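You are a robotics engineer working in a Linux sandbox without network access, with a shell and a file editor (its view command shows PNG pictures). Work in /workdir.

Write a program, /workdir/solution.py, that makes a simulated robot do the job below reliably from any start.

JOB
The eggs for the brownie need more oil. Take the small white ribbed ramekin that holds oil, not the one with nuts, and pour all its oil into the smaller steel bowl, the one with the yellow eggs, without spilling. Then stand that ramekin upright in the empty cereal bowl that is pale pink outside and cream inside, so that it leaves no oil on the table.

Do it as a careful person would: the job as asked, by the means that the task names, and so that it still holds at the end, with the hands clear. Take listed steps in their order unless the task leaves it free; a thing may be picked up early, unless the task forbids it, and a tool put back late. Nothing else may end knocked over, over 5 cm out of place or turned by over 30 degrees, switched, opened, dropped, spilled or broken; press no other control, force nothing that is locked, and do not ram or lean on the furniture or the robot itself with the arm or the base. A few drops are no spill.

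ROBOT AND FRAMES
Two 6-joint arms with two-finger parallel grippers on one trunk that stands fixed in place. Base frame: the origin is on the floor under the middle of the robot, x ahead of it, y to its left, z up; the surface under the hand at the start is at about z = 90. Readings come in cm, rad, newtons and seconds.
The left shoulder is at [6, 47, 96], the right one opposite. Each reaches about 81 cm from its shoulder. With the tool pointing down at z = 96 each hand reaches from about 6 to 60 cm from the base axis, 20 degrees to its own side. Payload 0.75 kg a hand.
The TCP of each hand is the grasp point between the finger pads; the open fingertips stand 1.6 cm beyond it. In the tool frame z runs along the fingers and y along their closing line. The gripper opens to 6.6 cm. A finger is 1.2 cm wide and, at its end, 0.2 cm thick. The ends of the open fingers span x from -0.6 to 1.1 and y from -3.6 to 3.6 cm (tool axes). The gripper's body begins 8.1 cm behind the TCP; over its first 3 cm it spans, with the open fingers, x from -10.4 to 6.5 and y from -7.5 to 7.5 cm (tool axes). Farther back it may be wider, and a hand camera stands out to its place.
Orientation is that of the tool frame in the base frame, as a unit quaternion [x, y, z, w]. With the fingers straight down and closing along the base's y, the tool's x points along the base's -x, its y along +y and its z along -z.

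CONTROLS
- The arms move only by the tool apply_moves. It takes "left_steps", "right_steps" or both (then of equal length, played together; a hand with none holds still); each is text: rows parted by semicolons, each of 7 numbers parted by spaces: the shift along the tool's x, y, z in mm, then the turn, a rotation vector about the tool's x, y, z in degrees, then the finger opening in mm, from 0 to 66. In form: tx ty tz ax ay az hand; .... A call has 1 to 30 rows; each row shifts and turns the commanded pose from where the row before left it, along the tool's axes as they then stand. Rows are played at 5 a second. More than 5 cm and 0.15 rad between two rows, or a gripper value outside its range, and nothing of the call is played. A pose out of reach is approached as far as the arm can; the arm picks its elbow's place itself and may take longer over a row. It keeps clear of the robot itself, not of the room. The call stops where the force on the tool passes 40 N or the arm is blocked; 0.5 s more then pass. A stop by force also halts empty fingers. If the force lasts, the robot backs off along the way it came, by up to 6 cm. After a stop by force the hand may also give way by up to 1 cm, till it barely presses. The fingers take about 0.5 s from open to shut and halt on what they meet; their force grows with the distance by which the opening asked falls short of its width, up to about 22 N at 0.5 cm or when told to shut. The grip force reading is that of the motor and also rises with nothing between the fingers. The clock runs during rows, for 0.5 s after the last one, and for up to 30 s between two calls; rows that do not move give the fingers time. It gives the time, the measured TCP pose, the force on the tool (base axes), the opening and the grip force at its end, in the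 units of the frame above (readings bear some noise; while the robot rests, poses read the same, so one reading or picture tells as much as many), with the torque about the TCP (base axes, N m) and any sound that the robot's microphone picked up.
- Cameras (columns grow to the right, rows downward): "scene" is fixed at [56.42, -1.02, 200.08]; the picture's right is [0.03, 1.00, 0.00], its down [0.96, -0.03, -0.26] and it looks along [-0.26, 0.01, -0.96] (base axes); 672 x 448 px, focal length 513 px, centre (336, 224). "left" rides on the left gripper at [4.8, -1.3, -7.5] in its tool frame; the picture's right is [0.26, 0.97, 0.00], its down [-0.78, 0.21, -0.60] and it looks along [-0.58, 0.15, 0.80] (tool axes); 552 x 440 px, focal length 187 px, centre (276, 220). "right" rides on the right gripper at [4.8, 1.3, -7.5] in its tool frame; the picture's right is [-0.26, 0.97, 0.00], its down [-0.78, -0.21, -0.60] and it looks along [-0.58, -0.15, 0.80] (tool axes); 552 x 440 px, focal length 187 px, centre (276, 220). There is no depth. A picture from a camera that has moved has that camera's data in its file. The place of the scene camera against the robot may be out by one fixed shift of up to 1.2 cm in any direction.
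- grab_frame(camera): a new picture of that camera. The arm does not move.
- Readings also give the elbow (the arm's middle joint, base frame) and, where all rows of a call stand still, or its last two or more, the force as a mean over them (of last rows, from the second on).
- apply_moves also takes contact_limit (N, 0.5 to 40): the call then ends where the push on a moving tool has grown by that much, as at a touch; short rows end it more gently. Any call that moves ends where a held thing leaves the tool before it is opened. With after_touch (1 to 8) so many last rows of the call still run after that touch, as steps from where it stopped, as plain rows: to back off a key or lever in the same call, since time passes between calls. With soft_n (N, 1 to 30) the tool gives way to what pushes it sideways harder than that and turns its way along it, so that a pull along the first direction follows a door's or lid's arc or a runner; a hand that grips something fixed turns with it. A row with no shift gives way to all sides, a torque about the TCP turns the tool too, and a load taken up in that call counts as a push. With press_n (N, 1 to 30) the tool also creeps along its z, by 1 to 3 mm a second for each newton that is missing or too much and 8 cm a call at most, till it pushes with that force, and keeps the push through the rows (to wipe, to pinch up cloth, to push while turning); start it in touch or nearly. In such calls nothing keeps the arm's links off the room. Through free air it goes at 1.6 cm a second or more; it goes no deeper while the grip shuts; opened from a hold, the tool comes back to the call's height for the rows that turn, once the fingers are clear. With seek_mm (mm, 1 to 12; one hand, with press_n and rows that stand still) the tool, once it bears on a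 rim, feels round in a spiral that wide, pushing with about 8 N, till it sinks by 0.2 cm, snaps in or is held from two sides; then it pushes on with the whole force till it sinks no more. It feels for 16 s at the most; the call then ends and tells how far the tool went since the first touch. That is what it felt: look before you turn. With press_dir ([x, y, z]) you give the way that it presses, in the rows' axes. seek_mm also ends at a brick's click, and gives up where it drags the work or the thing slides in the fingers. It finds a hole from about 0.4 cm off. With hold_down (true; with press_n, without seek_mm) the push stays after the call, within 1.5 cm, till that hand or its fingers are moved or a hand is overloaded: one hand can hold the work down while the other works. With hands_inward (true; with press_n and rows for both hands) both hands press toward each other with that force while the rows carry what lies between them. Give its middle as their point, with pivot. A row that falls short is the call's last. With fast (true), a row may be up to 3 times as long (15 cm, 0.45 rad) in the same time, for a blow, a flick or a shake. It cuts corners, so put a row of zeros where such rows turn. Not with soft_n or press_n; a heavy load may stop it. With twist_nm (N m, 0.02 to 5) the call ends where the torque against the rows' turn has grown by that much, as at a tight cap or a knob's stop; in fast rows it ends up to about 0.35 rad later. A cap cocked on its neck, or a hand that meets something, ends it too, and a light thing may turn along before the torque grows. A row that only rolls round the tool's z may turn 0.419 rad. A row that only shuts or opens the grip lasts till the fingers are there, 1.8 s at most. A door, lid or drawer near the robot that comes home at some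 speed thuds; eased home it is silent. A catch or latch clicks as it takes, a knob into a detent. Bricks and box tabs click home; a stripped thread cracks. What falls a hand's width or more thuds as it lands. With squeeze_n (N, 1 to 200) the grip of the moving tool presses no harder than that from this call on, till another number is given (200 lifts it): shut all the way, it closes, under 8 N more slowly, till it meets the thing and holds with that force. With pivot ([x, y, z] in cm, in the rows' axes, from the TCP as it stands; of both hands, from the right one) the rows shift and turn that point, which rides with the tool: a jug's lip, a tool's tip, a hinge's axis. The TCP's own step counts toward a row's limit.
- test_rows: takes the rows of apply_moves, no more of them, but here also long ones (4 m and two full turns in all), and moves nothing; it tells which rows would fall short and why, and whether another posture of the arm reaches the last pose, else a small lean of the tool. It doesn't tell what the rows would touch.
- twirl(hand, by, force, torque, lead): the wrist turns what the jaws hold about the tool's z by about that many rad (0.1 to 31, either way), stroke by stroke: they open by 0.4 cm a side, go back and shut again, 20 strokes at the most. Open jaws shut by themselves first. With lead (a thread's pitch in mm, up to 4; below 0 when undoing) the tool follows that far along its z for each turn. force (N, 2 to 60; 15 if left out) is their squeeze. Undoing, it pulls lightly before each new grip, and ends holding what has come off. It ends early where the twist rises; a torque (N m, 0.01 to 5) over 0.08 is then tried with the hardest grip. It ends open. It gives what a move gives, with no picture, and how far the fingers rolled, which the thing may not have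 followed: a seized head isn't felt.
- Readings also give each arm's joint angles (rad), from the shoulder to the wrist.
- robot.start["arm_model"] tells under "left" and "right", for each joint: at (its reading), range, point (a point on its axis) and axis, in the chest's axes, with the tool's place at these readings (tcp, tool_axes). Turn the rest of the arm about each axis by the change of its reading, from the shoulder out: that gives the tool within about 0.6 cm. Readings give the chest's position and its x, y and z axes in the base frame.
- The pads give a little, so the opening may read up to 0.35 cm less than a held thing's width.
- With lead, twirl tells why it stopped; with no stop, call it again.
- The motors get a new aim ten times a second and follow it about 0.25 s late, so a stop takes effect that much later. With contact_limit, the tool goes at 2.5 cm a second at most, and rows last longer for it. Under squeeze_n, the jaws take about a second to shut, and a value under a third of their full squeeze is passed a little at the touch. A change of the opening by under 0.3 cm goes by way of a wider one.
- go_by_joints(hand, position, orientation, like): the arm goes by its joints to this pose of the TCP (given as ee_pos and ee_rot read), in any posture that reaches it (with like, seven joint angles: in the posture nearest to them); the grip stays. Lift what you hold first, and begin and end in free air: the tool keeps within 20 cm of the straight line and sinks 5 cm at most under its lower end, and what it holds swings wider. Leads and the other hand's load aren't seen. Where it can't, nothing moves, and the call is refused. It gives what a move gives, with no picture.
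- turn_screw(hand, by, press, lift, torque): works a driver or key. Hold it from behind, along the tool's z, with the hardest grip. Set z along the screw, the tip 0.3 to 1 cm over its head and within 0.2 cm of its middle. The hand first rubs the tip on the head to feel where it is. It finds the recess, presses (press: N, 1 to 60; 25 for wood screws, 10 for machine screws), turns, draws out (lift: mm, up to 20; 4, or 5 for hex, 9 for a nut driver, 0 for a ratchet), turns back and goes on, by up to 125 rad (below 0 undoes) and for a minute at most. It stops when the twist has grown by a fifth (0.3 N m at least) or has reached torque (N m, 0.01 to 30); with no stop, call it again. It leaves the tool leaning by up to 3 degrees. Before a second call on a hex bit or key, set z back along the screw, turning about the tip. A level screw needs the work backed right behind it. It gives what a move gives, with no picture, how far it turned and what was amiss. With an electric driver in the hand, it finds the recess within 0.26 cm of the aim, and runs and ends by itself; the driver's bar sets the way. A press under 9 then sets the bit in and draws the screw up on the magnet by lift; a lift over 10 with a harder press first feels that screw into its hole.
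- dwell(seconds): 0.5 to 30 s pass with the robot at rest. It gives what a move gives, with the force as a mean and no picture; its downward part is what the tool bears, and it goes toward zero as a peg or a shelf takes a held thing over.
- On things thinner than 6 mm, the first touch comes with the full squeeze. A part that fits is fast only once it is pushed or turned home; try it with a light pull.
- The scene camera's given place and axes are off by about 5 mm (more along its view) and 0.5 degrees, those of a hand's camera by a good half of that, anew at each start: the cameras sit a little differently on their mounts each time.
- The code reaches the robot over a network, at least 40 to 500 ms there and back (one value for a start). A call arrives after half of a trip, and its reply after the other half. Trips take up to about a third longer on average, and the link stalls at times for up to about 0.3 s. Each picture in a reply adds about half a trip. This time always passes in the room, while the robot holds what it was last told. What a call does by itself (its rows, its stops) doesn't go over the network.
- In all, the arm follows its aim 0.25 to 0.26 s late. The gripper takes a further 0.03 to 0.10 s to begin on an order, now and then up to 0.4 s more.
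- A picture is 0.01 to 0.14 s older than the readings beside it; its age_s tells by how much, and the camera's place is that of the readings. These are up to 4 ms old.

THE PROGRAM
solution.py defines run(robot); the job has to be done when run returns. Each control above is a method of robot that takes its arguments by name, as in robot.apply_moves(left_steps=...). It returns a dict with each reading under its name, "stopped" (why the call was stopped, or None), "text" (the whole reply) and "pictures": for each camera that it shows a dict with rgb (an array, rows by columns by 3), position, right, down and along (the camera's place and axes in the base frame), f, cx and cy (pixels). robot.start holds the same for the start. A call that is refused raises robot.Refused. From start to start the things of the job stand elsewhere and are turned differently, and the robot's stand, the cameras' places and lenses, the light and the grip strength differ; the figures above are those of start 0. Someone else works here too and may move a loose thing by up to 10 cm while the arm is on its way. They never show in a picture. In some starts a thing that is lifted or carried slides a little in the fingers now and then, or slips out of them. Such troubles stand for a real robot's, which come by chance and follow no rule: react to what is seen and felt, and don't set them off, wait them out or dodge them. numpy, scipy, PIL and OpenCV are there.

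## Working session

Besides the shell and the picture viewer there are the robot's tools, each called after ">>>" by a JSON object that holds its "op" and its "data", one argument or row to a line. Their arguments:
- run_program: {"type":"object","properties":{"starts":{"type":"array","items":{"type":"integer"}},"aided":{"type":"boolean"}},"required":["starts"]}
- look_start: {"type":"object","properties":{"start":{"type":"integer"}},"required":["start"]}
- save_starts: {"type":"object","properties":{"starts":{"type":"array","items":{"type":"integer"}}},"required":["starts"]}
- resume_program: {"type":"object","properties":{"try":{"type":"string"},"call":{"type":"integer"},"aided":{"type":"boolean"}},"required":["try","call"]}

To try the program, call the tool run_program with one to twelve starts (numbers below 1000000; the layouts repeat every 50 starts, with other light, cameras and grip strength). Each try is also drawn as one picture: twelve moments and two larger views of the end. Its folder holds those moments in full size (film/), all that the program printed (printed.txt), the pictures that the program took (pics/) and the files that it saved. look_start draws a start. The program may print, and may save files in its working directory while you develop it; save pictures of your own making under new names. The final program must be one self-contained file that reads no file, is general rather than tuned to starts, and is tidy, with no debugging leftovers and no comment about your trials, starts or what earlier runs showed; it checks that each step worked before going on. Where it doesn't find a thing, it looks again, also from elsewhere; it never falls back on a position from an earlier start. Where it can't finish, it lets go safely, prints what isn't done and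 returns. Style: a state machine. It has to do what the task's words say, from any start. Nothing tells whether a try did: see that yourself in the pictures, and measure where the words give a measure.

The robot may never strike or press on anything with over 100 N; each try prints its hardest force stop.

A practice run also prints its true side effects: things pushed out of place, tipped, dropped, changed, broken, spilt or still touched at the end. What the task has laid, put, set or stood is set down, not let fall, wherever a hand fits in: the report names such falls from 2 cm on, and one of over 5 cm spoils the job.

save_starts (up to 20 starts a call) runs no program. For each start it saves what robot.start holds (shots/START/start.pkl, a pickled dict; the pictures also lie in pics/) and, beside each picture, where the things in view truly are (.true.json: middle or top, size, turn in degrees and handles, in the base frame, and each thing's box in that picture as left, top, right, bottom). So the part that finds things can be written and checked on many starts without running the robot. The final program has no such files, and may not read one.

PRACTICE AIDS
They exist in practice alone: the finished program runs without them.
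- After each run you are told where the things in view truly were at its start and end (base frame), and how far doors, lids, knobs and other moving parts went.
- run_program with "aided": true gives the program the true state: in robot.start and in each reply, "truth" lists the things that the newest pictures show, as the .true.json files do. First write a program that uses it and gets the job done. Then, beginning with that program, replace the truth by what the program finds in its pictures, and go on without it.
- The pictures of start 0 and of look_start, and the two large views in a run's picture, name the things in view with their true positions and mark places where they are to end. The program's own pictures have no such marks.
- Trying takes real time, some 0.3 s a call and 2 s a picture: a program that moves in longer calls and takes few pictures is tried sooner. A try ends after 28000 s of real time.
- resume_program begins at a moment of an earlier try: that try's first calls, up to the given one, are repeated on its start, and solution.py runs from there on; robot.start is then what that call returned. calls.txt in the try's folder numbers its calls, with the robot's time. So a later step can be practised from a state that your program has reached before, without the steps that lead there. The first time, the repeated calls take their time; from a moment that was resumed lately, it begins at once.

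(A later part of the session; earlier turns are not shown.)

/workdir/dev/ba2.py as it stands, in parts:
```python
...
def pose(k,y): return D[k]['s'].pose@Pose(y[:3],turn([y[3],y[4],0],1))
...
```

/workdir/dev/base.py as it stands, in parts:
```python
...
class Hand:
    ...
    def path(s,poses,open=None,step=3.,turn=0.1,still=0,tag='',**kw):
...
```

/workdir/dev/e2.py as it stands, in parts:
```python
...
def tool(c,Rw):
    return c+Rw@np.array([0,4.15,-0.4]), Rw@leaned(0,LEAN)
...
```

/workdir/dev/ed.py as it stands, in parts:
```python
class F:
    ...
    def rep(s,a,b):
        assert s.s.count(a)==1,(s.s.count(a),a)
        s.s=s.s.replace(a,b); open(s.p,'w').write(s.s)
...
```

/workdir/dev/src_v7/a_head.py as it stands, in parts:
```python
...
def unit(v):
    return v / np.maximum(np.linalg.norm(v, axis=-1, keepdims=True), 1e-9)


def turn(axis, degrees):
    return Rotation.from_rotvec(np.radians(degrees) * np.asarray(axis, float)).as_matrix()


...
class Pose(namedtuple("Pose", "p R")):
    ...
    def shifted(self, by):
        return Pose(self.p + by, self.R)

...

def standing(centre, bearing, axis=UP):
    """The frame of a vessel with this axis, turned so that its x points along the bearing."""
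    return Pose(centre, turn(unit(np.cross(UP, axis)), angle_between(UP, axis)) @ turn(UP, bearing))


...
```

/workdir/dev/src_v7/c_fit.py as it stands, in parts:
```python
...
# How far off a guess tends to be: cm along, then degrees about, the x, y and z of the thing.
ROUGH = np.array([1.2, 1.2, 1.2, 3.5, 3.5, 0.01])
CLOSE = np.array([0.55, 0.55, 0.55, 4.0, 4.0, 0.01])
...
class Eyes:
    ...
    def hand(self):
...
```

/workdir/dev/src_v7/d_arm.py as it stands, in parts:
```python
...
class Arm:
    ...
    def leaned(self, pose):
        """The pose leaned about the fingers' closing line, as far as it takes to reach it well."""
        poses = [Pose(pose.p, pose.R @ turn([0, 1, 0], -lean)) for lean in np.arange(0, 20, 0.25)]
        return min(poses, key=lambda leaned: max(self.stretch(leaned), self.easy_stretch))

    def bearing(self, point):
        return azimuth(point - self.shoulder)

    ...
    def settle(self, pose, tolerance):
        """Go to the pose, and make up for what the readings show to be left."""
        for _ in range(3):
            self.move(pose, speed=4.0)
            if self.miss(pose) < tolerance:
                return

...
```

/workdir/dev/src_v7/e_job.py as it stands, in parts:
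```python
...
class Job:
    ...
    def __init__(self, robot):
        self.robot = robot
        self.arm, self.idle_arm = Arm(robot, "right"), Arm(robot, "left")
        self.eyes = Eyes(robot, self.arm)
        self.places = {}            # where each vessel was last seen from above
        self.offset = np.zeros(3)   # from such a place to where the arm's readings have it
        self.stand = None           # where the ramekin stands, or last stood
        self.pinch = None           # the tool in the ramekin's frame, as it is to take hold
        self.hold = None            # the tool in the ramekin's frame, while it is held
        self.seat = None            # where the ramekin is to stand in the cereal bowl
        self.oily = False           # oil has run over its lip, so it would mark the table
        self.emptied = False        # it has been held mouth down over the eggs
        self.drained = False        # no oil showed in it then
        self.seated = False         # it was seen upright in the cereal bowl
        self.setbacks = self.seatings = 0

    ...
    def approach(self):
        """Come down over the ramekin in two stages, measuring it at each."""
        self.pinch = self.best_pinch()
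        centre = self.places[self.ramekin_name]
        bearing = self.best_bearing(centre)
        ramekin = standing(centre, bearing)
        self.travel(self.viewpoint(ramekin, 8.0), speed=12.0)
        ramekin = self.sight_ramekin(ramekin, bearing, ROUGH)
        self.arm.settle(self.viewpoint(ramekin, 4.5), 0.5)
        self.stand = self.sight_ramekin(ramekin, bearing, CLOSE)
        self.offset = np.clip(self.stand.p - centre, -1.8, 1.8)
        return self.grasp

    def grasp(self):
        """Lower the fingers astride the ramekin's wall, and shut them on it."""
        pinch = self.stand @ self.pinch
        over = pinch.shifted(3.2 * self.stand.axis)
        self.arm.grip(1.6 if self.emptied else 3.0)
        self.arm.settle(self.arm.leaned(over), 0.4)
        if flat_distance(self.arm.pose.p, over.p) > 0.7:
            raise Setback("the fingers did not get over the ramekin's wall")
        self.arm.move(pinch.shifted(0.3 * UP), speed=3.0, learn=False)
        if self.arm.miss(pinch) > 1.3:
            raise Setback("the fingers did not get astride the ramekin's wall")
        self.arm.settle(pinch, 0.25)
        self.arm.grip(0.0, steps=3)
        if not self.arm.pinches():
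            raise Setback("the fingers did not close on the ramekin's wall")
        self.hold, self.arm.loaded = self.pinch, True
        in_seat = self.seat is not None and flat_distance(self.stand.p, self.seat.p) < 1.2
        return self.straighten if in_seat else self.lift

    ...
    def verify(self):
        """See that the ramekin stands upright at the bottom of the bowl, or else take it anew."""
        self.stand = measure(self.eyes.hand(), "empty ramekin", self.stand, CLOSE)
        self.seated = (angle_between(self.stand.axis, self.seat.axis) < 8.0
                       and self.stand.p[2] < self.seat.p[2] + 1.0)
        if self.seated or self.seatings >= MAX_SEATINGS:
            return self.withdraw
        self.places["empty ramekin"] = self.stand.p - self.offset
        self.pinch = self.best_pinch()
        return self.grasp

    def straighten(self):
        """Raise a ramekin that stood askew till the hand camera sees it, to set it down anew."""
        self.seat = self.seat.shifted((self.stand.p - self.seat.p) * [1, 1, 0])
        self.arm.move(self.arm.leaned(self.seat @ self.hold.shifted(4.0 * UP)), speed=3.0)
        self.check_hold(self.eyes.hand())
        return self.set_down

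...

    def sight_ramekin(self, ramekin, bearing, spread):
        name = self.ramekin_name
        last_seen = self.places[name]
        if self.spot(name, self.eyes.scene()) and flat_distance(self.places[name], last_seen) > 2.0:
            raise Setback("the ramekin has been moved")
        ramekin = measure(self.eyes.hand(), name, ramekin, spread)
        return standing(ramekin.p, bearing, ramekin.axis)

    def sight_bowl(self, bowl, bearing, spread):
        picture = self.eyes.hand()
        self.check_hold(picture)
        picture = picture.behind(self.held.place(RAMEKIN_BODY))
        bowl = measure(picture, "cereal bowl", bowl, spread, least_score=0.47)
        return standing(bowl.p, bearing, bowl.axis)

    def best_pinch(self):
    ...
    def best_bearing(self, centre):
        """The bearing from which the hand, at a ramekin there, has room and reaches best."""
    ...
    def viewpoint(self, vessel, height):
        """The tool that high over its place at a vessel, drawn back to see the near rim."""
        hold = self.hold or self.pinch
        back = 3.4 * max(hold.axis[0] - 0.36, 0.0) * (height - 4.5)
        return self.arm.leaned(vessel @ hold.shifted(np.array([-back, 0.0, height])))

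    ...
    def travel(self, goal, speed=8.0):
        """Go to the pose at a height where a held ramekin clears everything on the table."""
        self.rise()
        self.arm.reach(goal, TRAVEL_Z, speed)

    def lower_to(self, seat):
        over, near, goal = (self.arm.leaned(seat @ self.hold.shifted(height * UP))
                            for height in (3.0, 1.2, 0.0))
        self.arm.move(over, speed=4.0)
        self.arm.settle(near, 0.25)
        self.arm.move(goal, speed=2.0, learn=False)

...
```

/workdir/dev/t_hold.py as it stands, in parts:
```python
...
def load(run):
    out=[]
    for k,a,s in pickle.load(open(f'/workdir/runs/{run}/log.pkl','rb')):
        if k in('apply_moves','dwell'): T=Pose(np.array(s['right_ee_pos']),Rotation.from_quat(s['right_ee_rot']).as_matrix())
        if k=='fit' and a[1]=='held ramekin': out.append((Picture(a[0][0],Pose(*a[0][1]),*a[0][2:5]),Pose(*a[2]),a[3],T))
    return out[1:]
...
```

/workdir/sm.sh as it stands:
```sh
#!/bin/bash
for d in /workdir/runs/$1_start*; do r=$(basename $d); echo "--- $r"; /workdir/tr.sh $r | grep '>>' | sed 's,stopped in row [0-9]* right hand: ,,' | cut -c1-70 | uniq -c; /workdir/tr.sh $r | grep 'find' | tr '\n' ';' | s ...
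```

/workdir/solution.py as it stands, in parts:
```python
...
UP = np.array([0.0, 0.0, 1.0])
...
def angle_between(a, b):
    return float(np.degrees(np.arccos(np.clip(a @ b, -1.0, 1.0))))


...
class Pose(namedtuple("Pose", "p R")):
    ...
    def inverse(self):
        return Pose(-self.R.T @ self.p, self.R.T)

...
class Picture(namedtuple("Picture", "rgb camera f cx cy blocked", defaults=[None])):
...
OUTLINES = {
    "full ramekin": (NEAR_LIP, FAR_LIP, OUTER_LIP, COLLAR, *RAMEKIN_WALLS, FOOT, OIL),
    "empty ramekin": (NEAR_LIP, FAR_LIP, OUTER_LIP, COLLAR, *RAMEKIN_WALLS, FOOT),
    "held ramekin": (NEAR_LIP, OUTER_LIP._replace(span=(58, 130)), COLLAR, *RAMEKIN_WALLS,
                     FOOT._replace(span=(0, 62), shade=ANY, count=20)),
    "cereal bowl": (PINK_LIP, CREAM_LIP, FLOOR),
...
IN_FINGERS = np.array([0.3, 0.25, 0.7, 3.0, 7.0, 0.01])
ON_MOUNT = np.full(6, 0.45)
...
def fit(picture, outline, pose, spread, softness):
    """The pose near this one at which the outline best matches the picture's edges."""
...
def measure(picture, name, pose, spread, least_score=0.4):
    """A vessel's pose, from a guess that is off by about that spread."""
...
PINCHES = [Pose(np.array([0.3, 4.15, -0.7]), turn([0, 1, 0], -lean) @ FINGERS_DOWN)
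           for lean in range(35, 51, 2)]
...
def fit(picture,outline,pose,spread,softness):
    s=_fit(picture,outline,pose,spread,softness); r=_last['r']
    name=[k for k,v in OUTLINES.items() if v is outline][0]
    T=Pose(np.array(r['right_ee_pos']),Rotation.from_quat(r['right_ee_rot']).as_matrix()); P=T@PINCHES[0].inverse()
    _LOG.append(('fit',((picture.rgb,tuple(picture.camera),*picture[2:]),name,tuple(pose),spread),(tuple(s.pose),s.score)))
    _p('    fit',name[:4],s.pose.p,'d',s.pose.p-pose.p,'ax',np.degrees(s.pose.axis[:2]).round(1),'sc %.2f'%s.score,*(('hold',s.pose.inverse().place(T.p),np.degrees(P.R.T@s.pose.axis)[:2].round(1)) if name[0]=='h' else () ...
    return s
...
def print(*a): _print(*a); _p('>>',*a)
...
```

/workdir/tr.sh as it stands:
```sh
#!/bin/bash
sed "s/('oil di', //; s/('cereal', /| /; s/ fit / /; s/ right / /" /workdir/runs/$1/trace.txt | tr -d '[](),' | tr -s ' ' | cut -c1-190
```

```bash
cd /workdir && cat > dev/t_un.py <<'E'
import pickle,glob,sys,json,numpy as np
from PIL import Image
sys.path.insert(0,'/workdir')
import solution as S
from solution import *
import builtins; print=builtins.print
S.fit=S._fit
def pic(f):
    j=json.load(open(f[:-3]+'json')); 
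    axes=np.array([j['right'],j['down'],j['along']]).T
    return Picture(np.array(Image.open(f).convert('RGB')),Pose(np.array(j['position']),Rotation.from_matrix(axes).as_matrix()),j['f'],j['cx'],j['cy'])
for s,names in ((37,['008','011','022']),(35,['009','013','025','081','083'])):
    st=pickle.load(open(f'runs/025_start{s}/log.pkl','rb'))[0][2]
    T0=Pose(np.array(st['right_ee_pos']),Rotation.from_quat(st['right_ee_rot']).as_matrix())
    c2t=pic(f'runs/024_start{s}/pics/000_right.png').camera.inverse()@T0
    mount=None
    for n in names:
        p=pic(f'runs/024_start{s}/pics/{n}_right.png'); tool=p.camera@c2t
        if mount is None:
            fg=S.fit(p,OUTLINES['fingers'],tool,ON_MOUNT,0.04); mount=p.camera.inverse()@tool@fg.pose.inverse()@p.camera
        p=p._replace(camera=p.camera@mount)
        if int(n)>20:
            r=measure(p,'held ramekin',tool@PINCHES[0].inverse(),IN_FINGERS); H=r.inverse()@tool
            print(s,n,tool.p.round(1),H.p.round(2),'lean %.1f'%angle_between(H.axis,-UP))
E
cat runs/024_start37/pics/022_right.json; python3 dev/t_un.py; for r in 017_start100 018_start154 013_start12 020_start22 016_start63; do echo "-- $r"; ./tr.sh $r | grep -v 'find\|cere\|full' | sed -n '/== lift/,$p' | grep 'held\|>>\|==\|pic' | sed 's/ d .*sc/ sc/; s/|.*//' | head -34 | tr '\n' ';' | cut -c1-1500; echo; done
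```

```text
{"position": [22.51, 0.18, 99.42], "right": [-0.7856, 0.5791, 0.2178], "down": [0.3611, 0.1434, 0.9214], "along": [0.5024, 0.8026, -0.3217], "f": 186.9, "cx": 276.0, "cy": 220.0, "age_s": 0.047}37 022 [26.8  7.3 96.2] [ 0.32  4.04 -0.9 ] lean 34.2
35 025 [28.4  8.  97.4] [ 0.18  4.05 -0.73] lean 34.2
35 081 [26.8  9.8 98.5] [ 0.11  4.08 -0.84] lean 33.2
35 083 [ 26.8   9.7 107.1] [ 0.09  4.09 -0.77] lean 30.9
-- 017_start100
== lift; pic 21 30.6 9.6 94.9 4 ; held 31.35 8.64 96.89 sc 0.70 hold -0.07 4.14 -0.32 -2. -3.6;== carry; pic 23 30.5 9.3 104.8 4 ; held 31.09 8.33 106.86 sc 0.71 hold -0.04 4.13 -0.29 -2.3 -2.8; pic 25 scene 39.7 6.6 105.8 3 ;== pour; pic 27 42.3 12.7 106.3 24 ; held 42.69 11.01 107.98 sc 0.72 hold -0.13 4.25 0.3 -6.4 -4.1;>> pour: the ramekin has slid in the fingers;== recover;== put_back; pic 34 30.6 9.1 92.4 1 ; pic 36 30.6 9.1 92.3 0 ;== recover;== survey;== withdraw; pic 41 scene 30.6 9.1 92.3 0;== approach; pic 44 scene 30.6 9.1 92.3 0 ; pic 45 30.6 9.1 92.3 0 ; pic 47 scene 30.6 9.1 92.3 0 ; pic 48 30.6 9.1 92.3 0 ;== grasp;== lift; pic 58 30.7 9.5 94.9 4 ; held 31.39 8.5 96.88 sc 0.70 hold 0.03 4.16 -0.39 -1.7 -3.2;!! 59 't: 109.6' 'heard: thud' 'stopped in row 12 right hand: the held thing left the tool; the commanded pose is now the measured one';>> lift: stopped in row 12 right hand: the held thing left the tool; the commanded pose is now the measured one;== recover; pic 60 28.5 33.2 4.5 82 ; pic 62 29.9 40.6 4.4 87 ;== survey;

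-- 018_start154
== lift; pic 17 30.4 -1.0 95.0 6 ; held 30.15 -0.71 97.55 sc 0.63 hold 0.11 4.1 -0.82 -4.4 -2.1;== carry; pic 19 29.9 -0.7 105.4 6 ; held 29.8 -0.55 107.92 sc 0.62 hold 0.09 4.08 -0.82 -4.5 -2. ; pic 21 scene 39.3 3.0 105.9 5 ;== pour; pic 23 42.3 8.1 107.0 25 ; held 42.3 7.51 108.97 sc 0.69 hold -0.06 4.15 -0.73 -8.5 -2.1; pic 26 46.4 11.6 108.9 83 ; held 47.05 9.97 108.36 sc 0.64 hold -0.05 4.13 -0.77 -9.1 -0.6;== drain; pic 29 48.8 8.2 111.8 125 ; held 48.85 7.52 109.33 sc 0.69 hold -0.18 4.19 -0.71 -8.9 0.4;== level;== aim; pic 32 scene 39.2 1.3 104.9 9 ; pic 36 56.7 -11.9 103.0 20 ; held 56.61 -12.14 104.9 sc 0.56 hold -0.36 4.31 0.32 -23.2 -1.5; pic 38 57.6 -11.8 100.9 19 ; held 57.09 -11.91 103.27 sc 0.58 hold -0.11 4.22 -0.18 -24.4 -1.3;== set_down; pic 42 57.8 -12.4 94.3 12 ; pic 44 57.8 -12.3 94.1 11 ;== verify; pic 46 57.6 -12.3 94.1 7 ;== grasp;== lift; pic 59 58.2 -12.4 96.8 11 ; held 57.59 -12.14 99.58 sc 0.53 hold 0.2 4.02 -0.62 -3. -2.5; held 58.08 -12.32 99.09 sc 0.47 hold 0.02 4.43 -0.22 -3.7 -4.6; held 58.63 -12.22 98.64 sc 0.46 hold -0.39 4.69 0.12 -0.6 -6.9;!! 60 't: 139.1' 'stopped in row 8 right hand: the held thing left the tool; the commanded pose is now the measured one';

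-- 013_start12
== lift; pic 19 32.6 6.2 92.5 3 ; held 32.01 7.89 98.57 sc 0.46 hold -0.73 4.21 -1.01 -12.6 1.8;!! 20 't: 37.4' 'stopped in row 7 right hand: the held thing left the tool; the commanded pose is now the measured one';>> lift: stopped in row 7 right hand: the held thing left the tool; the commanded pose is now the measured one;== recover; pic 21 32.5 6.0 92.3 0 ; pic 23 32.5 6.0 92.3 0 ;== survey; pic 27 scene 32.5 6.0 92.3 0;== approach; pic 30 scene 32.5 6.0 92.3 0 ; pic 31 32.5 6.0 92.3 0 ; pic 33 scene 32.5 6.0 92.3 0 ; pic 34 32.5 6.0 92.3 0 ;== grasp; pic 43 33.0 6.0 92.3 0 ; held 31.91 7.23 95.26 sc 0.55 hold 0.3 3.87 -0.94 1.4 -1.6;== lift; pic 45 33.0 6.2 95.6 2 ; held 32.18 7.26 98.59 sc 0.62 hold 0.24 4.03 -0.93 -0.4 -2.5;== carry; pic 47 32.7 6.3 105.0 3 ; held 32.13 7.19 108.06 sc 0.70 hold 0.27 4.05 -0.92 -0.2 -2.7; pic 49 scene 39.7 6.9 105.8 5 ;== pour; pic 51 42.2 12.7 106.1 23 ; held 41.92 12.59 108.61 sc 0.68 hold 0.24 4.07 -0.88 -2. -3.1; pic 54 45.5 16.8 108.6 83 ; held 45.96 15.64 108.07 sc 0.69 hold 0.21 4.05 -0.92 -2.1 -2.5;== drain; pic 58 47.9 13.3 112.1 125 ; held 47.64 12.94 109.23 sc 0.68 hold 0.15 4.07 -0.88 -5.8 -1.6;== level;

-- 020_start22
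== lift; pic 19 37.2 6.2 94.5 6 ; held 37.07 6.39 96.8 sc 0.56 hold 0.28 4.02 -0.8 9.8 -3.8;== carry; pic 21 37.0 6.4 105.4 6 ; held 36.94 6.59 107.6 sc 0.61 hold 0.21 3.97 -0.64 10.4 -2.3;>> carry: stopped in row 10 right hand: the force on the tool passed its limit at 40 N the readings are from after the stop; the commanded pose is now the measured one;== recover;== put_back;>> put_back: stopped in row 3 right hand: the force on the tool passed its limit at 40 N the readings are from after the stop; the commanded pose is now the measured one;== recover;== put_back;>> put_back: stopped in row 3 right hand: the force on the tool passed its limit at 40 N the readings are from after the stop; the commanded pose is now the measured one;== recover;== put_back;>> put_back: stopped in row 4 right hand: the force on the tool passed its limit at 40 N the readings are from after the stop; the commanded pose is now the measured one;== recover;== put_back; pic 32 37.1 6.0 92.5 2 ; pic 34 37.1 6.1 92.3 0 ;== recover;== survey;== withdraw; pic 40 scene 37.1 6.1 92.3 0;== approach; pic 43 scene 37.1 6.1 92.3 0 ; pic 44 37.1 6.1 92.3 0 ; pic 46 scene 37.1 6.1 92.3 0 ; pic 47 37.1 6.1 92.3 0 ;== grasp lean 49;== lift; pic 56 37.0 6.2 94.5 3 ; held 36.91 6.51 96.75 sc 0.58 hold 0.32 3.99 -0.65 12. -2.5;== carry;

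-- 016_start63
== lift; pic 18 31.2 3.7 95.6 2 ; held 31.13 3.81 98.14 sc 0.59 hold 0.13 4.1 -0.83 -1. -0.4;>> lift: forced slide;== recover;== put_back; pic 22 31.3 3.4 92.4 1 ; pic 24 31.3 3.4 92.3 0 ;== recover;== survey;== withdraw; pic 29 scene 31.3 3.4 92.3 0 ;== approach; pic 31 scene 31.3 3.4 92.3 0 ; pic 32 31.3 3.4 92.3 0 ; pic 34 scene 31.3 3.4 92.3 0 ; pic 35 31.3 3.4 92.3 0 ;== grasp;== lift; pic 44 31.4 3.6 95.1 1 ; held 31.33 3.73 97.58 sc 0.60 hold 0.2 4.01 -0.91 -1. -0.3;== carry; pic 46 31.2 3.6 105.1 1 ; held 31.23 3.79 107.58 sc 0.67 hold 0.19 4.04 -0.9 -0.8 -0.2; pic 48 scene 39.2 2.7 105.8 3 ;== pour; pic 50 41.9 7.8 106.8 22 ; held 42.07 7.1 108.91 sc 0.66 hold 0.2 4.03 -0.87 -0.9 -0.2;>> pour: forced slide;== recover;== put_back; pic 55 31.6 3.3 92.3 1 ; pic 57 31.6 3.3 92.3 0 ;== recover;
```

```bash
cd /workdir && cat dev/ed.py && python3 - <<'E'
import sys; sys.path.insert(0,'dev')
from ed import F
f=F('src/e_job.py')
f.rep('''        self.stand = None           # where the ramekin stands, or last stood
''','''        self.up = UP                # the vertical, as the hand camera last showed it
        self.stand = None           # where the ramekin stands, or last stood
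''')
f.rep('''        bearing = self.best_bearing(centre)
        ramekin = standing(centre, bearing)
        self.travel(self.viewpoint(ramekin, 8.0), speed=12.0)
        ramekin = self.sight_ramekin(ramekin, bearing, ROUGH)
        self.arm.settle(self.viewpoint(ramekin, 4.5), 0.5)
        self.stand = self.sight_ramekin(ramekin, bearing, CLOSE)
''','''        ramekin = standing(centre, self.best_bearing(centre), self.up)
        self.travel(self.viewpoint(ramekin, 8.0), speed=12.0)
        ramekin = self.sight_ramekin(ramekin, ROUGH)
        self.arm.settle(self.viewpoint(ramekin, 4.5), 0.5)
        self.stand = self.sight_ramekin(ramekin, CLOSE)
''')
f.rep("over = pinch.shifted(3.2 * self.stand.axis)","over = pinch.shifted(3.2 * UP)")
f.rep('''        bearing = self.best_bearing(centre)
        bowl = standing(centre, bearing)
        self.travel(self.viewpoint(bowl, 9.0))
        bowl = self.sight_bowl(bowl, bearing, ROUGH)
        self.arm.settle(self.viewpoint(bowl, 6.5), 0.4)
        bowl = self.sight_bowl(bowl, bearing, CLOSE)
        self.seat = bowl.shifted(0.15 * bowl.axis)
''','''        bowl = standing(centre, self.best_bearing(centre), self.up)
        self.travel(self.viewpoint(bowl, 9.0))
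        bowl = self.sight_bowl(bowl, ROUGH)
        self.arm.settle(self.viewpoint(bowl, 6.5), 0.4)
        self.seat = self.sight_bowl(bowl, CLOSE).shifted(0.15 * UP)
''')
f.rep('''        self.stand = measure(self.eyes.hand(), "empty ramekin", self.stand, CLOSE)
        self.seated = (angle_between(self.stand.axis, self.seat.axis) < 8.0
''','''        self.stand = self.sight(self.eyes.hand(), "empty ramekin", self.stand, CLOSE)
        self.seated = (angle_between(self.stand.axis, self.up) < 8.0
''')
f.rep("self.arm.leaned(self.seat @ self.hold.shifted(4.0 * UP))","self.arm.leaned(self.seat.shifted(4.0 * UP) @ self.hold)")
f.rep('''    def sight_ramekin(self, ramekin, bearing, spread):
''','''    def sight(self, picture, name, vessel, spread, least_score=0.4):
        """Measure where the hand has to go for a vessel.

        The hand is turned a little against its readings. A level vessel then seems to lean, and
        the way to it seems turned by as much.
        """
        def with_way_turned(vessel, R):
            way = (vessel @ (self.hold or self.pinch)).p - self.arm.pose.p
            return vessel.shifted(R @ way - way)

        guess = with_way_turned(vessel, leaning(self.up))
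        seen = measure(picture, name, guess, spread, least_score)
        if name != "empty ramekin":
            self.up = seen.axis
        return with_way_turned(seen, leaning(self.up).T)

    def sight_ramekin(self, ramekin, spread):
''')
f.rep('''        ramekin = measure(self.eyes.hand(), name, ramekin, spread)
        return standing(ramekin.p, bearing, ramekin.axis)

    def sight_bowl(self, bowl, bearing, spread):
''','''        return self.sight(self.eyes.hand(), name, ramekin, spread)

    def sight_bowl(self, bowl, spread):
''')
f.rep('''        bowl = measure(picture, "cereal bowl", bowl, spread, least_score=0.47)
        return standing(bowl.p, bearing, bowl.axis)
''','''        return self.sight(picture, "cereal bowl", bowl, spread, least_score=0.47)
''')
f.rep("return self.arm.leaned(vessel @ hold.shifted(np.array([-back, 0.0, height])))","return self.arm.leaned(vessel.shifted(height * UP - back * vessel.R[:, 0]) @ hold)")
f.rep("self.arm.leaned(seat @ self.hold.shifted(height * UP))","self.arm.leaned(seat.shifted(height * UP) @ self.hold)")
g=F('src/a_head.py')
g.rep('''def standing(centre, bearing, axis=UP):
    """The frame of a vessel with this axis, turned so that its x points along the bearing."""
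    return Pose(centre, turn(unit(np.cross(UP, axis)), angle_between(UP, axis)) @ turn(UP, bearing))
''','''def leaning(axis):
    return turn(unit(np.cross(UP, axis)), angle_between(UP, axis))


def standing(centre, bearing, axis=UP):
    """The frame of a vessel with this axis, turned so that its x points along the bearing."""
    return Pose(centre, leaning(axis) @ turn(UP, bearing))
''')
E
./mk.sh dev; awk 'length>100{print FILENAME": "FNR}' src/*.py; diff <(cat dev/src_v7/e_job.py) src/e_job.py | wc -l
```

```text
class F:
    def __init__(s,p): s.p='/workdir/'+p; s.s=open(s.p).read()
    def rep(s,a,b):
        assert s.s.count(a)==1,(s.s.count(a),a)
        s.s=s.s.replace(a,b); open(s.p,'w').write(s.s)
    def between(s,a,b,new):
        i=s.s.index(a); j=s.s.index(b,i); s.s=s.s[:i]+new+s.s[j:]; open(s.p,'w').write(s.s)
85
```

```bash
cd /workdir && nproc && cat > dev/t_rough.py <<'E'
import pickle,glob,sys,numpy as np
sys.path.insert(0,'/workdir')
import solution as S
from solution import *
import builtins; print=builtins.print
from multiprocessing import Pool
S.fit=S._fit; cv2.setNumThreads(1)
def job(d):
    L=pickle.load(open(d+'/log.pkl','rb')); out=[]; seen=set()
    for k,kw,r in L:
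        if k=='fit' and abs(kw[3][0]-1.2)<1e-6 and kw[1] not in seen and r[1]>0.5:
            seen.add(kw[1])
            pic=Picture(kw[0][0],Pose(*kw[0][1]),*kw[0][2:]); ref=Pose(*r[0])
            try:
                P=measure(pic,kw[1],Pose(*kw[2]),np.array([1.2,1.2,1.2,5,5,.01]))
                out.append((d[5:],kw[1],np.linalg.norm(P.p-ref.p),angle_between(P.axis,ref.axis)))
            except Setback: out.append((d[5:],kw[1],9,9))
    return out
ds=[d for d in sorted(glob.glob('runs/0[12]*')) if d>='runs/014' and glob.glob(d+'/log.pkl')]
R=sum(Pool(4).map(job,ds),[])
print(len(R))
for r in R:
    if r[2]>0.15 or r[3]>1.5: print(r)
E
time python3 dev/t_rough.py
```

```text
2
93
real	0m52.476s
user	1m28.932s
sys	0m12.640s
```

```bash
cd /workdir && sed -i 's/ROUGH = np.array(\[1.2, 1.2, 1.2, 3.5, 3.5, 0.01\])/ROUGH = np.array([1.2, 1.2, 1.2, 5.0, 5.0, 0.01])/' src/c_fit.py && ./mk.sh dev && grep -n '^ROUGH' solution.py
```

```text
274:ROUGH = np.array([1.2, 1.2, 1.2, 5.0, 5.0, 0.01])
```

>>> {"op": "run_program", "data": {
  "starts": [30,38,33,121,155,80],
  "aided": true
}}

```text
start 30: the program ran to its end; ended at 138 s after 48 calls; force stops 0; side effects: none; picture: runs/026_start30/film.png
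truly, at the start (base frame, cm): oil dish middle [30.1, -6.9, 92.3], turned -93.0 degrees; small mixing bowl middle [48.2, 8.9, 95.0], turned 90.0 degrees; pink bowl top [47.2, -13.3, 90.7], turned 99.0 degrees; large mixing bowl middle [52.2, 33.4, 96.1], turned 90.0 degrees; fork middle [57.3, 39.4, 98.0], turned -111.0 degrees; hazelnut dish middle [42.0, 69.5, 92.3], turned 90.0 degrees; lid middle [34.0, 80.0, 102.0], turned 75.0 degrees; cereal bowl middle [47.2, -13.3, 93.1], turned 99.0 degrees; cake tin middle [41.5, -33.5, 93.7], turned 90.0 degrees; small hanging ring middle [40.3, 15.1, 96.5], turned to 90.0 degrees (shut 8.0, open 100.0); cocoa tin middle [34.0, 80.0, 96.3], turned 75.0 degrees; serving tray middle [51.9, 22.3, 91.5], turned 90.0 degrees; fork middle [51.7, 7.1, 95.6], turned 170.0 degrees
truly, at the end (base frame, cm): oil dish middle [47.2, -13.4, 94.1], turned -92.0 degrees; small mixing bowl middle [48.2, 8.9, 95.0], turned 90.0 degrees; pink bowl top [47.2, -13.3, 90.7], turned 99.0 degrees; silicone spatula middle [41.5, -49.5, 90.6], turned -178.0 degrees; cake tin middle [41.5, -33.5, 93.7], turned 90.0 degrees; large mixing bowl middle [52.2, 33.4, 96.1], turned 90.0 degrees; fork middle [57.3, 39.3, 98.0], turned -110.0 degrees; whisk middle [42.5, -59.0, 92.7], turned 168.0 degrees; hazelnut dish middle [42.0, 69.5, 92.3], turned 90.0 degrees; lid middle [34.0, 80.0, 102.0], turned 75.0 degrees; small hanging ring middle [40.3, 15.1, 96.5], turned to 90.0 degrees (shut 8.0, open 100.0); cocoa tin middle [34.0, 80.0, 96.3], turned 75.0 degrees; wooden spoon middle [59.5, -54.5, 90.8], turned 93.0 degrees; serving tray middle [51.9, 22.3, 91.5], turned 90.0 degrees
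truly, parts that move: small hanging ring turns from 8 (shut) to 100 (open) degrees: 90 at the start, 90 to 90 on the way, 90 at the end; split ring turns from -70 (shut) to 70 (open) degrees: 0 at the start, 0 to 0 on the way, 0 at the end

start 38: the program ran to its end; ended at 162 s after 68 calls; force stops 0; side effects: none; picture: runs/026_start38/film.png
truly, at the start (base frame, cm): oil dish middle [32.2, -9.0, 92.3], turned 90.0 degrees; small mixing bowl middle [48.2, -1.1, 95.0], turned 90.0 degrees; pink bowl top [53.3, -23.9, 90.7], turned -179.0 degrees; lid middle [34.0, 70.0, 102.0], turned 75.0 degrees; hazelnut dish middle [42.0, 59.5, 92.3], turned 90.0 degrees; cocoa tin middle [34.0, 70.0, 96.3], turned 75.0 degrees; cereal bowl middle [53.3, -23.9, 93.1], turned -179.0 degrees; cake tin middle [41.5, -43.5, 93.7], turned 90.0 degrees; lid middle [35.0, 82.0, 106.7], turned 90.0 degrees; fork middle [51.7, -2.9, 95.6], turned 170.0 degrees; fork middle [57.3, 29.4, 98.0], turned -111.0 degrees; large mixing bowl middle [52.2, 23.4, 96.1], turned 90.0 degrees; sugar jar middle [35.0, 82.0, 98.2], turned 90.0 degrees
truly, at the end (base frame, cm): oil dish middle [52.9, -23.6, 94.1], turned 69.0 degrees; small mixing bowl middle [48.2, -1.1, 95.0], turned 90.0 degrees; pink bowl top [52.9, -23.6, 90.7], turned 177.0 degrees; cake tin middle [41.5, -43.5, 93.7], turned 90.0 degrees; lid middle [34.0, 70.0, 102.0], turned 75.0 degrees; silicone spatula middle [41.5, -59.5, 90.6], turned -178.0 degrees; hazelnut dish middle [42.0, 59.5, 92.3], turned 90.0 degrees; cocoa tin middle [34.0, 70.0, 96.3], turned 75.0 degrees; whisk middle [42.5, -69.0, 92.7], turned 168.0 degrees; lid middle [35.0, 82.0, 106.7], turned 90.0 degrees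; fork middle [57.3, 29.3, 98.0], turned -110.0 degrees; large mixing bowl middle [52.2, 23.4, 96.1], turned 90.0 degrees; cereal bowl middle [52.9, -23.6, 93.1], turned 177.0 degrees; sugar jar middle [35.0, 82.0, 98.2], turned 90.0 degrees; wooden spoon middle [59.5, -64.5, 90.8], turned 93.0 degrees
truly, parts that move: large hanging ring turns from 8 (shut) to 100 (open) degrees: 33 at the start, 33 to 34.6 on the way, 34.6 at the end; split ring turns from -70 (shut) to 70 (open) degrees: 0 at the start, 0 to 0 on the way, 0 at the end; small hanging ring turns from 8 (shut) to 100 (open) degrees: 90 at the start, 90 to 90 on the way, 90 at the end
lift: stopped in row 10 (right hand): the held thing left the tool; the commanded pose is now the measured one

start 33: the program ran to its end; ended at 115 s after 49 calls; force stops 0; side effects: none; picture: runs/026_start33/film.png
truly, at the start (base frame, cm): oil dish middle [35.3, -0.1, 92.3], turned -2.0 degrees; small mixing bowl middle [53.2, 8.9, 95.0], turned 90.0 degrees; pink bowl top [53.7, -13.2, 90.7], turned 7.0 degrees; silicone spatula middle [46.5, -49.5, 90.6], turned -178.0 degrees; cake tin middle [46.5, -33.5, 93.7], turned 90.0 degrees; whisk middle [47.5, -59.0, 92.7], turned 168.0 degrees; large mixing bowl middle [57.2, 33.4, 96.1], turned 90.0 degrees; lid middle [39.0, 80.0, 102.0], turned 75.0 degrees; hazelnut dish middle [47.0, 69.5, 92.3], turned 90.0 degrees; fork middle [62.3, 39.4, 98.0], turned -111.0 degrees; cocoa tin middle [39.0, 80.0, 96.3], turned 75.0 degrees; wooden spoon middle [64.5, -54.5, 90.8], turned 93.0 degrees; serving tray middle [56.9, 22.2, 91.5], turned 90.0 degrees
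truly, at the end (base frame, cm): oil dish middle [53.5, -13.0, 94.0], turned -24.0 degrees; small mixing bowl middle [53.2, 8.9, 95.0], turned 90.0 degrees; pink bowl top [53.7, -13.1, 90.7], turned 8.0 degrees; silicone spatula middle [46.5, -49.5, 90.6], turned -178.0 degrees; cake tin middle [46.5, -33.5, 93.7], turned 90.0 degrees; whisk middle [47.5, -59.0, 92.7], turned 168.0 degrees; large mixing bowl middle [57.2, 33.4, 96.1], turned 90.0 degrees; lid middle [39.0, 80.0, 102.0], turned 75.0 degrees; hazelnut dish middle [47.0, 69.5, 92.3], turned 90.0 degrees; fork middle [62.3, 39.3, 98.0], turned -110.0 degrees; cocoa tin middle [39.0, 80.0, 96.3], turned 75.0 degrees; serving tray middle [56.9, 22.2, 91.5], turned 90.0 degrees; wooden spoon middle [64.5, -54.5, 90.8], turned 93.0 degrees
truly, parts that move: large hanging ring turns from 8 (shut) to 100 (open) degrees: 33 at the start, 33 to 34.7 on the way, 34.7 at the end; small hanging ring turns from 8 (shut) to 100 (open) degrees: 90 at the start, 90 to 90 on the way, 90 at the end; split ring turns from -70 (shut) to 70 (open) degrees: 0 at the start, 0 to 0 on the way, 0 at the end

start 121: the program ran to its end; ended at 366 s after 183 calls; force stops 0; side effects: oil dish broken; spilled 44 ml or g; oil dish was dropped, not set down; something was spilt; picture: runs/026_start121/film.png
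truly, at the start (base frame, cm): oil dish middle [31.3, 18.7, 92.3], turned -90.0 degrees; small mixing bowl middle [48.2, 18.9, 95.0], turned 90.0 degrees; pink bowl top [58.4, -2.8, 90.7], turned -81.0 degrees; silicone spatula middle [41.5, -39.5, 90.6], turned -178.0 degrees; whisk middle [42.5, -49.0, 92.7], turned 168.0 degrees; fork middle [51.7, 17.1, 95.6], turned 170.0 degrees; cake tin middle [41.5, -23.5, 93.7], turned 90.0 degrees; wooden spoon middle [59.5, -44.5, 90.8], turned 93.0 degrees; serving tray middle [51.9, 32.2, 91.5], turned 90.0 degrees; large mixing bowl middle [52.2, 43.4, 96.1], turned 90.0 degrees; large hanging ring middle [63.2, 33.3, 99.2], turned to 33.0 degrees (shut 8.0, open 100.0); split ring middle [64.5, 32.9, 97.3], turned to 0.0 degrees (shut -70.0, open 70.0)
truly, at the end (base frame, cm): oil dish middle [-650.7, 431.9, -5998.9], turned 4.0 degrees; small mixing bowl middle [48.2, 18.9, 95.0], turned 90.0 degrees; pink bowl top [58.4, -2.8, 90.7], turned -81.0 degrees; silicone spatula middle [41.5, -39.5, 90.6], turned -178.0 degrees; whisk middle [42.5, -49.0, 92.7], turned 168.0 degrees; large mixing bowl middle [52.2, 43.4, 96.1], turned 90.0 degrees; fork middle [57.3, 49.4, 98.0], turned -111.0 degrees; cake tin middle [41.5, -23.5, 93.7], turned 90.0 degrees; serving tray middle [51.9, 32.2, 91.5], turned 90.0 degrees; wooden spoon middle [59.5, -44.5, 90.8], turned 93.0 degrees; large hanging ring middle [63.2, 33.3, 99.2], turned to 33.1 degrees (shut 8.0, open 100.0); split ring middle [64.5, 32.9, 97.3], turned to 0.0 degrees (shut -70.0, open 70.0); hazelnut dish middle [42.0, 79.5, 92.3], turned 90.0 degrees; fork middle [51.7, 17.1, 95.6], turned 170.0 degrees
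truly, parts that move: large hanging ring turns from 8 (shut) to 100 (open) degrees: 33 at the start, 33 to 33.1 on the way, 33.1 at the end; split ring turns from -70 (shut) to 70 (open) degrees: 0 at the start, 0 to 0 on the way, 0 at the end; small hanging ring turns from 8 (shut) to 100 (open) degrees: 90 at the start, 90 to 90 on the way, 90 at the end
pour: the ramekin has slid in the fingers
lift: stopped in row 1 (right hand): the held thing left the tool; the commanded pose is now the measured one
lift: stopped in row 7 (right hand): the held thing left the tool; the commanded pose is now the measured one
survey: no camera shows the full ramekin
survey: no camera shows the full ramekin
survey: no camera shows the full ramekin
survey: no camera shows the full ramekin
survey: no camera shows the full ramekin
survey: no camera shows the full ramekin
survey: no camera shows the full ramekin
Not done: the oil has not all been poured into the egg bowl.
Not done: the ramekin was not seen standing upright in the cereal bowl.

start 155: the program ran to its end; ended at 108 s after 46 calls; force stops 0; side effects: none; picture: runs/026_start155/film.png
truly, at the start (base frame, cm): oil dish middle [30.0, -8.7, 92.3], turned -91.0 degrees; small mixing bowl middle [48.2, 8.9, 95.0], turned 90.0 degrees; pink bowl top [54.6, -14.5, 90.7], turned -6.0 degrees; silicone spatula middle [41.5, -49.5, 90.6], turned -178.0 degrees; cake tin middle [41.5, -33.5, 93.7], turned 90.0 degrees; whisk middle [42.5, -59.0, 92.7], turned 168.0 degrees; large mixing bowl middle [52.2, 33.4, 96.1], turned 90.0 degrees; fork middle [57.3, 39.4, 98.0], turned -111.0 degrees; hazelnut dish middle [42.0, 69.5, 92.3], turned 90.0 degrees; lid middle [34.0, 80.0, 102.0], turned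 75.0 degrees; small hanging ring middle [40.3, 15.1, 96.5], turned to 90.0 degrees (shut 8.0, open 100.0); wooden spoon middle [59.5, -54.5, 90.8], turned 93.0 degrees; cocoa tin middle [34.0, 80.0, 96.3], turned 75.0 degrees; serving tray middle [51.9, 22.2, 91.5], turned 90.0 degrees; large hanging ring middle [63.2, 23.3, 99.2], turned to 33.0 degrees (shut 8.0, open 100.0)
truly, at the end (base frame, cm): oil dish middle [54.2, -14.2, 94.0], turned -120.0 degrees; small mixing bowl middle [48.2, 8.9, 95.0], turned 90.0 degrees; pink bowl top [54.2, -14.3, 90.7], turned -9.0 degrees; silicone spatula middle [41.5, -49.5, 90.6], turned -178.0 degrees; cake tin middle [41.5, -33.5, 93.7], turned 90.0 degrees; large mixing bowl middle [52.2, 33.4, 96.1], turned 90.0 degrees; whisk middle [42.5, -59.0, 92.7], turned 168.0 degrees; fork middle [57.3, 39.3, 98.0], turned -110.0 degrees; hazelnut dish middle [42.0, 69.5, 92.3], turned 90.0 degrees; lid middle [34.0, 80.0, 102.0], turned 75.0 degrees; small hanging ring middle [40.3, 15.1, 96.5], turned to 90.0 degrees (shut 8.0, open 100.0); cocoa tin middle [34.0, 80.0, 96.3], turned 75.0 degrees; wooden spoon middle [59.5, -54.5, 90.8], turned 93.0 degrees; serving tray middle [51.9, 22.2, 91.5], turned 90.0 degrees; large hanging ring middle [63.2, 23.4, 99.2], turned to 34.6 degrees (shut 8.0, open 100.0)
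truly, parts that move: small hanging ring turns from 8 (shut) to 100 (open) degrees: 90 at the start, 90 to 90 on the way, 90 at the end; large hanging ring turns from 8 (shut) to 100 (open) degrees: 33 at the start, 33 to 34.6 on the way, 34.6 at the end

start 80: the program ran to its end; ended at 109 s after 46 calls; force stops 0; side effects: none; picture: runs/026_start80/film.png
truly, at the start (base frame, cm): oil dish middle [30.1, -6.9, 92.3], turned -93.0 degrees; small mixing bowl middle [48.2, 8.9, 95.0], turned 90.0 degrees; pink bowl top [47.2, -13.3, 90.7], turned 99.0 degrees; large mixing bowl middle [52.2, 33.4, 96.1], turned 90.0 degrees; fork middle [57.3, 39.4, 98.0], turned -111.0 degrees; hazelnut dish middle [42.0, 69.5, 92.3], turned 90.0 degrees; cereal bowl middle [47.2, -13.3, 93.1], turned 99.0 degrees; lid middle [34.0, 80.0, 102.0], turned 75.0 degrees; cake tin middle [41.5, -33.5, 93.7], turned 90.0 degrees; small hanging ring middle [40.3, 15.1, 96.5], turned to 90.0 degrees (shut 8.0, open 100.0); cocoa tin middle [34.0, 80.0, 96.3], turned 75.0 degrees; serving tray middle [51.9, 22.2, 91.5], turned 90.0 degrees; fork middle [51.7, 7.1, 95.6], turned 170.0 degrees; large hanging ring middle [63.2, 23.3, 99.2], turned to 33.0 degrees (shut 8.0, open 100.0)
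truly, at the end (base frame, cm): oil dish middle [47.3, -13.5, 94.0], turned -110.0 degrees; small mixing bowl middle [48.2, 8.9, 95.0], turned 90.0 degrees; pink bowl top [47.2, -13.4, 90.7], turned 99.0 degrees; silicone spatula middle [41.5, -49.5, 90.6], turned -178.0 degrees; cake tin middle [41.5, -33.5, 93.7], turned 90.0 degrees; large mixing bowl middle [52.2, 33.4, 96.1], turned 90.0 degrees; whisk middle [42.5, -59.0, 92.7], turned 168.0 degrees; fork middle [57.3, 39.3, 98.0], turned -110.0 degrees; hazelnut dish middle [42.0, 69.5, 92.3], turned 90.0 degrees; lid middle [34.0, 80.0, 102.0], turned 75.0 degrees; small hanging ring middle [40.3, 15.1, 96.5], turned to 90.0 degrees (shut 8.0, open 100.0); cocoa tin middle [34.0, 80.0, 96.3], turned 75.0 degrees; wooden spoon middle [59.5, -54.5, 90.8], turned 93.0 degrees; serving tray middle [51.9, 22.2, 91.5], turned 90.0 degrees; large hanging ring middle [63.2, 23.4, 99.2], turned to 34.6 degrees (shut 8.0, open 100.0)
truly, parts that move: small hanging ring turns from 8 (shut) to 100 (open) degrees: 90 at the start, 90 to 90 on the way, 90 at the end; large hanging ring turns from 8 (shut) to 100 (open) degrees: 33 at the start, 33 to 34.6 on the way, 34.6 at the end; split ring turns from -70 (shut) to 70 (open) degrees: 0 at the start, 0 to 0 on the way, 0 at the end
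```

```bash
cd /workdir && cp -r src dev/src_v8; ./sm.sh 026 | grep -v 'full \|fing' | cut -c1-260; ./tr.sh 026_start121 | cut -c1-170 | sed -n '/== grasp/,/no camera/p' | grep -v 'find\|pic .* scene' | sed 's/ el .*//; s/|.*//' | awk '/== survey/{s=1} /== grasp/{s=0} !s' | head -80
```

```text
--- 026_start121
      2 >> lift: the held thing left the tool; the commanded pose is now the m
      1 >> Not done: the oil has not all been poured into the egg bowl.
      1 >> Not done: the ramekin was not seen standing upright in the cereal b
hold 0.39 4.12 -0.72 16.7 -3.3;>> lift: stopped in row 7 right hand: the held thing left the tool; the commanded pose is now the measured one;

--- 026_start155
hold 0.27 4.02 -0.94 -0.4 -1.8;hold 0.24 4.09 -0.87 -0.2 -2.3;
 pic 40 54.6 -14.3 94.2 1 | 54.6 -14.5 93.1 1; pic 42 54.3 -14.3 94.1 2 | 54.2 -14.3 93.1 0; pic 44 54.2 -14.2 94.0 3 | 54.2 -14.3 93.1 0;
--- 026_start30
hold -0.04 4.11 -0.79 -7. -2.4;hold 0.04 4.16 -0.5 -17.8 -1.2;
 pic 42 47.2 -13.4 94.1 1 | 47.2 -13.3 93.1 0; pic 44 47.2 -13.4 94.1 1 | 47.2 -13.3 93.1 0; pic 46 47.2 -13.4 94.1 1 | 47.2 -13.3 93.1 0;
--- 026_start33
hold 0.28 4.02 -0.95 -0.7 0.2;hold 0.18 3.95 -0.97 -3.1 4.1;
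 pic 43 53.9 -13.2 94.1 2 | 53.9 -13.2 93.1 1; pic 45 53.6 -13.1 94.1 1 | 53.7 -13.1 93.1 0; pic 47 53.5 -13.0 94.0 4 | 53.7 -13.1 93.1 0;
--- 026_start38
      1 >> lift: the held thing left the tool; the commanded pose is now the m
!! 19 't: 39.6' 'stopped in row 10 right hand: the held thing left the tool; the commanded pose is now the measured one';hold -0.09 4.16 -0.73 -10.2 -1. ;
 pic 62 53.3 -23.7 94.2 2 | 53.3 -23.7 93.2 2; pic 64 52.9 -23.6 94.1 1 | 52.9 -23.6 93.1 0; pic 66 52.9 -23.6 94.1 0 | 52.9 -23.6 93.1 0;
--- 026_start80
hold 0.25 4.05 -0.89 -0.8 -1.9;hold 0.24 3.94 -0.87 -1.9 -0.7;
 pic 40 47.3 -13.5 94.2 1 | 47.2 -13.3 93.1 0; pic 42 47.3 -13.5 94.0 2 | 47.2 -13.4 93.1 0; pic 44 47.3 -13.5 94.0 3 | 47.2 -13.4 93.1 0;
== grasp lean 49
 mv 12 r t 25.6 27.3 20.4 97.4 err -0.13 -0.18 -0.83 F 2. 5. 6. w 3.02
 mv 13 r t 27.6 27.3 20.4 97.4 err -0.11 0.04 -0.12 F -1. -2. -4. w 3.02
 mv 14 r t 30.1 27.3 20.4 94.5 err -0.13 0.07 -0.09 F 1. 4. 5. w 3.02
 mv 15 r t 31.9 27.3 20.4 94.2 err 0.05 0.06 -0.13 F -1. 4. 6. w 3.02
!! 17 't: 35.2' 'stopped in row 2 right hand: the held thing left the tool; the commanded pose is now the measured one'
== lift
 mv 19 r t 38.9 27.6 20.4 96.4 err -0.15 0.2 1.08 F 0. 2. -11. w 0.98
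 pic 20 30.9 18.4 95.8 2 
 held 31.2 18.71 97.84 d -0.01 -0.04 -0.2 ax 4.2 -1.1 sc 0.51 hold 0.39 4.12 -0.72 16.7 -3.3
 held 31.2 18.71 97.84 d -0.01 -0.04 -0.2 ax 4.2 -1.1 sc 0.51 hold 0.39 4.12 -0.72 16.7 -3.4
 held 31.2 18.71 97.84 d -0.01 -0.04 -0.2 ax 4.2 -1.1 sc 0.51 hold 0.39 4.12 -0.72 16.8 -3.4
 mv 21 r t 45.4 26.5 17.4 107. err -0.12 -0.13 0.72 F 4. 12. -7. w 0.98
 mv 22 r t 47.3 26.1 16.5 109.6 err -0. -0.1 0.23 F 3. 10. -7. w 1.01
 mv 23 r t 49.2 26.2 16.7 107.6 err -0.05 -0.06 0.4 F 5. 18. 6. w 1.01
== carry
 pic 24 29.5 14.6 106.3 4 
 held 29.93 14.77 108.32 d 0.05 0. -0.06 ax 4.6 -2.8 sc 0.55 hold 0.37 4.17 -0.69 16.5 -3.7
 held 29.93 14.76 108.33 d 0.05 0. -0.06 ax 4.5 -2.8 sc 0.54 hold 0.37 4.17 -0.69 16.5 -3.7
 held 29.93 14.76 108.32 d 0.05 0. -0.06 ax 4.6 -2.8 sc 0.55 hold 0.37 4.17 -0.69 16.5 -3.7
 mv 25 r t 55.5 34.7 13.2 107.5 err 0.11 -0.2 0.87 F -7. -17. -11. w 1.01
 mv 26 r t 58.9 33. 9.4 121.1 err -0.09 -0.29 0.17 F 1. 2. -11. w 0.56
 mv 27 r t 62.4 36.1 16.5 107.7 err -0.04 -0.05 0.95 F 2. 2. 5. w 0.45
== pour
 mv 29 r t 65.8 36.7 17.7 109.7 err -0.02 0.06 0.12 F -6. -10. -5. w 0.45
 pic 30 40.3 16.7 107.1 32 
 held 40.17 15.46 109.22 d -0.07 -0.07 0.2 ax -0. -31.3 sc 0.66 hold 0.1 4.11 -0.79 -6.1 -0.9
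>> pour: the ramekin has slid in the fingers
== recover
== put_back
 mv 31 r t 70.9 33. 10.7 123.5 err -0.06 -0.3 0.12 F 3. 6. -7. w 0.45
 mv 32 r t 74.5 35. 14.5 109.6 err -0.06 -0.21 1.23 F 4. 9. 5. w 0.45
 mv 33 r t 78.2 26.9 19.2 101. err 0.08 0.15 1.38 F -5. -22. -5. w 0.45
 mv 34 r t 81.2 27.2 20.2 97.1 err 0.03 0.17 0.46 F -1. -4. 4. w 0.45
 mv 35 r t 83.3 27.2 20.2 95.3 err 0.06 -0.13 -0.25 F -4. -13. 0. w 0.45
 mv 36 r t 85.1 27.2 20.2 95.3 err -0.2 0.01 -0.17 F 1. 5. -6. w 0.45
 mv 37 r t 86.8 27.2 20.2 95.3 err 0.06 0.1 -0.03 F 6. 23. -3. w 0.45
 mv 38 r t 89.0 27.2 20.2 94.1 err -0.33 0.29 0.87 F -7. -25. -2. w 0.49
 pic 39 31.1 19.4 93.4 17 
 pic 41 31.1 19.7 92.3 0 
 mv 42 r t 95.3 26.9 20.5 100.4 err 0.04 0.06 -1.15 F 4. 17. -4. w 0.97
== recover
== grasp lean 49
 mv 57 r t 131.7 26.7 20.3 97.3 err 0. 0.1 0.22 F 2. 4. 6. w 2.98
 mv 58 r t 134.5 26.7 20.3 94.4 err -0.15 0.08 -0.04 F 2. 4. 6. w 2.98
 mv 59 r t 136.2 26.7 20.3 94.1 err -0.03 0. 0. F 6. 14. 3. w 2.98
== lift
 mv 63 r t 142.8 26.8 20.3 96.6 err 0.07 0.08 -0.13 F 4. 10. -8. w 0.84
 pic 64 30.9 19.5 94.5 4 
 held 30.87 19.44 97. d -0.14 -0.2 -0.13 ax 3. -4.1 sc 0.62 hold 0.48 3.99 -0.83 11. -3.3
!! 65 't: 145.3' 'stopped in row 1 right hand: the held thing left the tool; the commanded pose is now the measured one'
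 mv 65 r t 145.3 25.6 16.9 107. err 1.29 3.54 -9.35 F 4. 9. 3. w 0.03
>> lift: stopped in row 1 right hand: the held thing left the tool; the commanded pose is now the measured one
== recover
 pic 66 30.9 20.1 92.3 0 
 pic 68 30.9 20.1 92.3 0 
 mv 69 r t 151.3 26.8 20.5 103.1 err 0.06 -0.05 -0.64 F 5. 13. -3. w 0.57
== grasp lean 49
 mv 84 r t 187.0 26.5 20.7 97.3 err -0.04 0.08 0.04 F -7. -21. 1. w 2.98
 mv 85 r t 189.6 26.5 20.7 94.4 err -0.04 -0.12 -0.27 F 2. 4. 5. w 2.98
 mv 86 r t 191.3 26.5 20.7 94.1 err 0.15 -0.01 -0.02 F -10. -25. -0. w 2.98
== lift
 mv 90 r t 198.7 26.7 20.8 96.7 err 0.03 -0.07 -0.18 F 2. 3. -11. w 0.88
 pic 91 30.8 19.9 94.5 4 
 held 30.74 19.81 96.97 d -0.11 -0.22 -0.25 ax 2.9 -3.5 sc 0.63 hold 0.51 4.03 -0.71 11.9 -3.3
 mv 92 r t 203.7 25.5 17.3 107. err 0.02 0.04 0.17 F 0. 4. -10. w 0.6
!! 93 't: 205.9' 'heard: crash thud' 'stopped in row 7 right hand: the held thing left the tool; the commanded pose is now the measured one'
 mv 93 r t 205.9 24.9 15.7 111.2 err 0.1 -0.26 1. F -6. -20. -10. w 0.0
>> lift: stopped in row 7 right hand: the held thing left the tool; the commanded pose is now the measured one
== recover
 pic 94 -650.7 431.9 -5998.9 60 
 pic 96 -650.7 431.9 -5998.9 60 
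```

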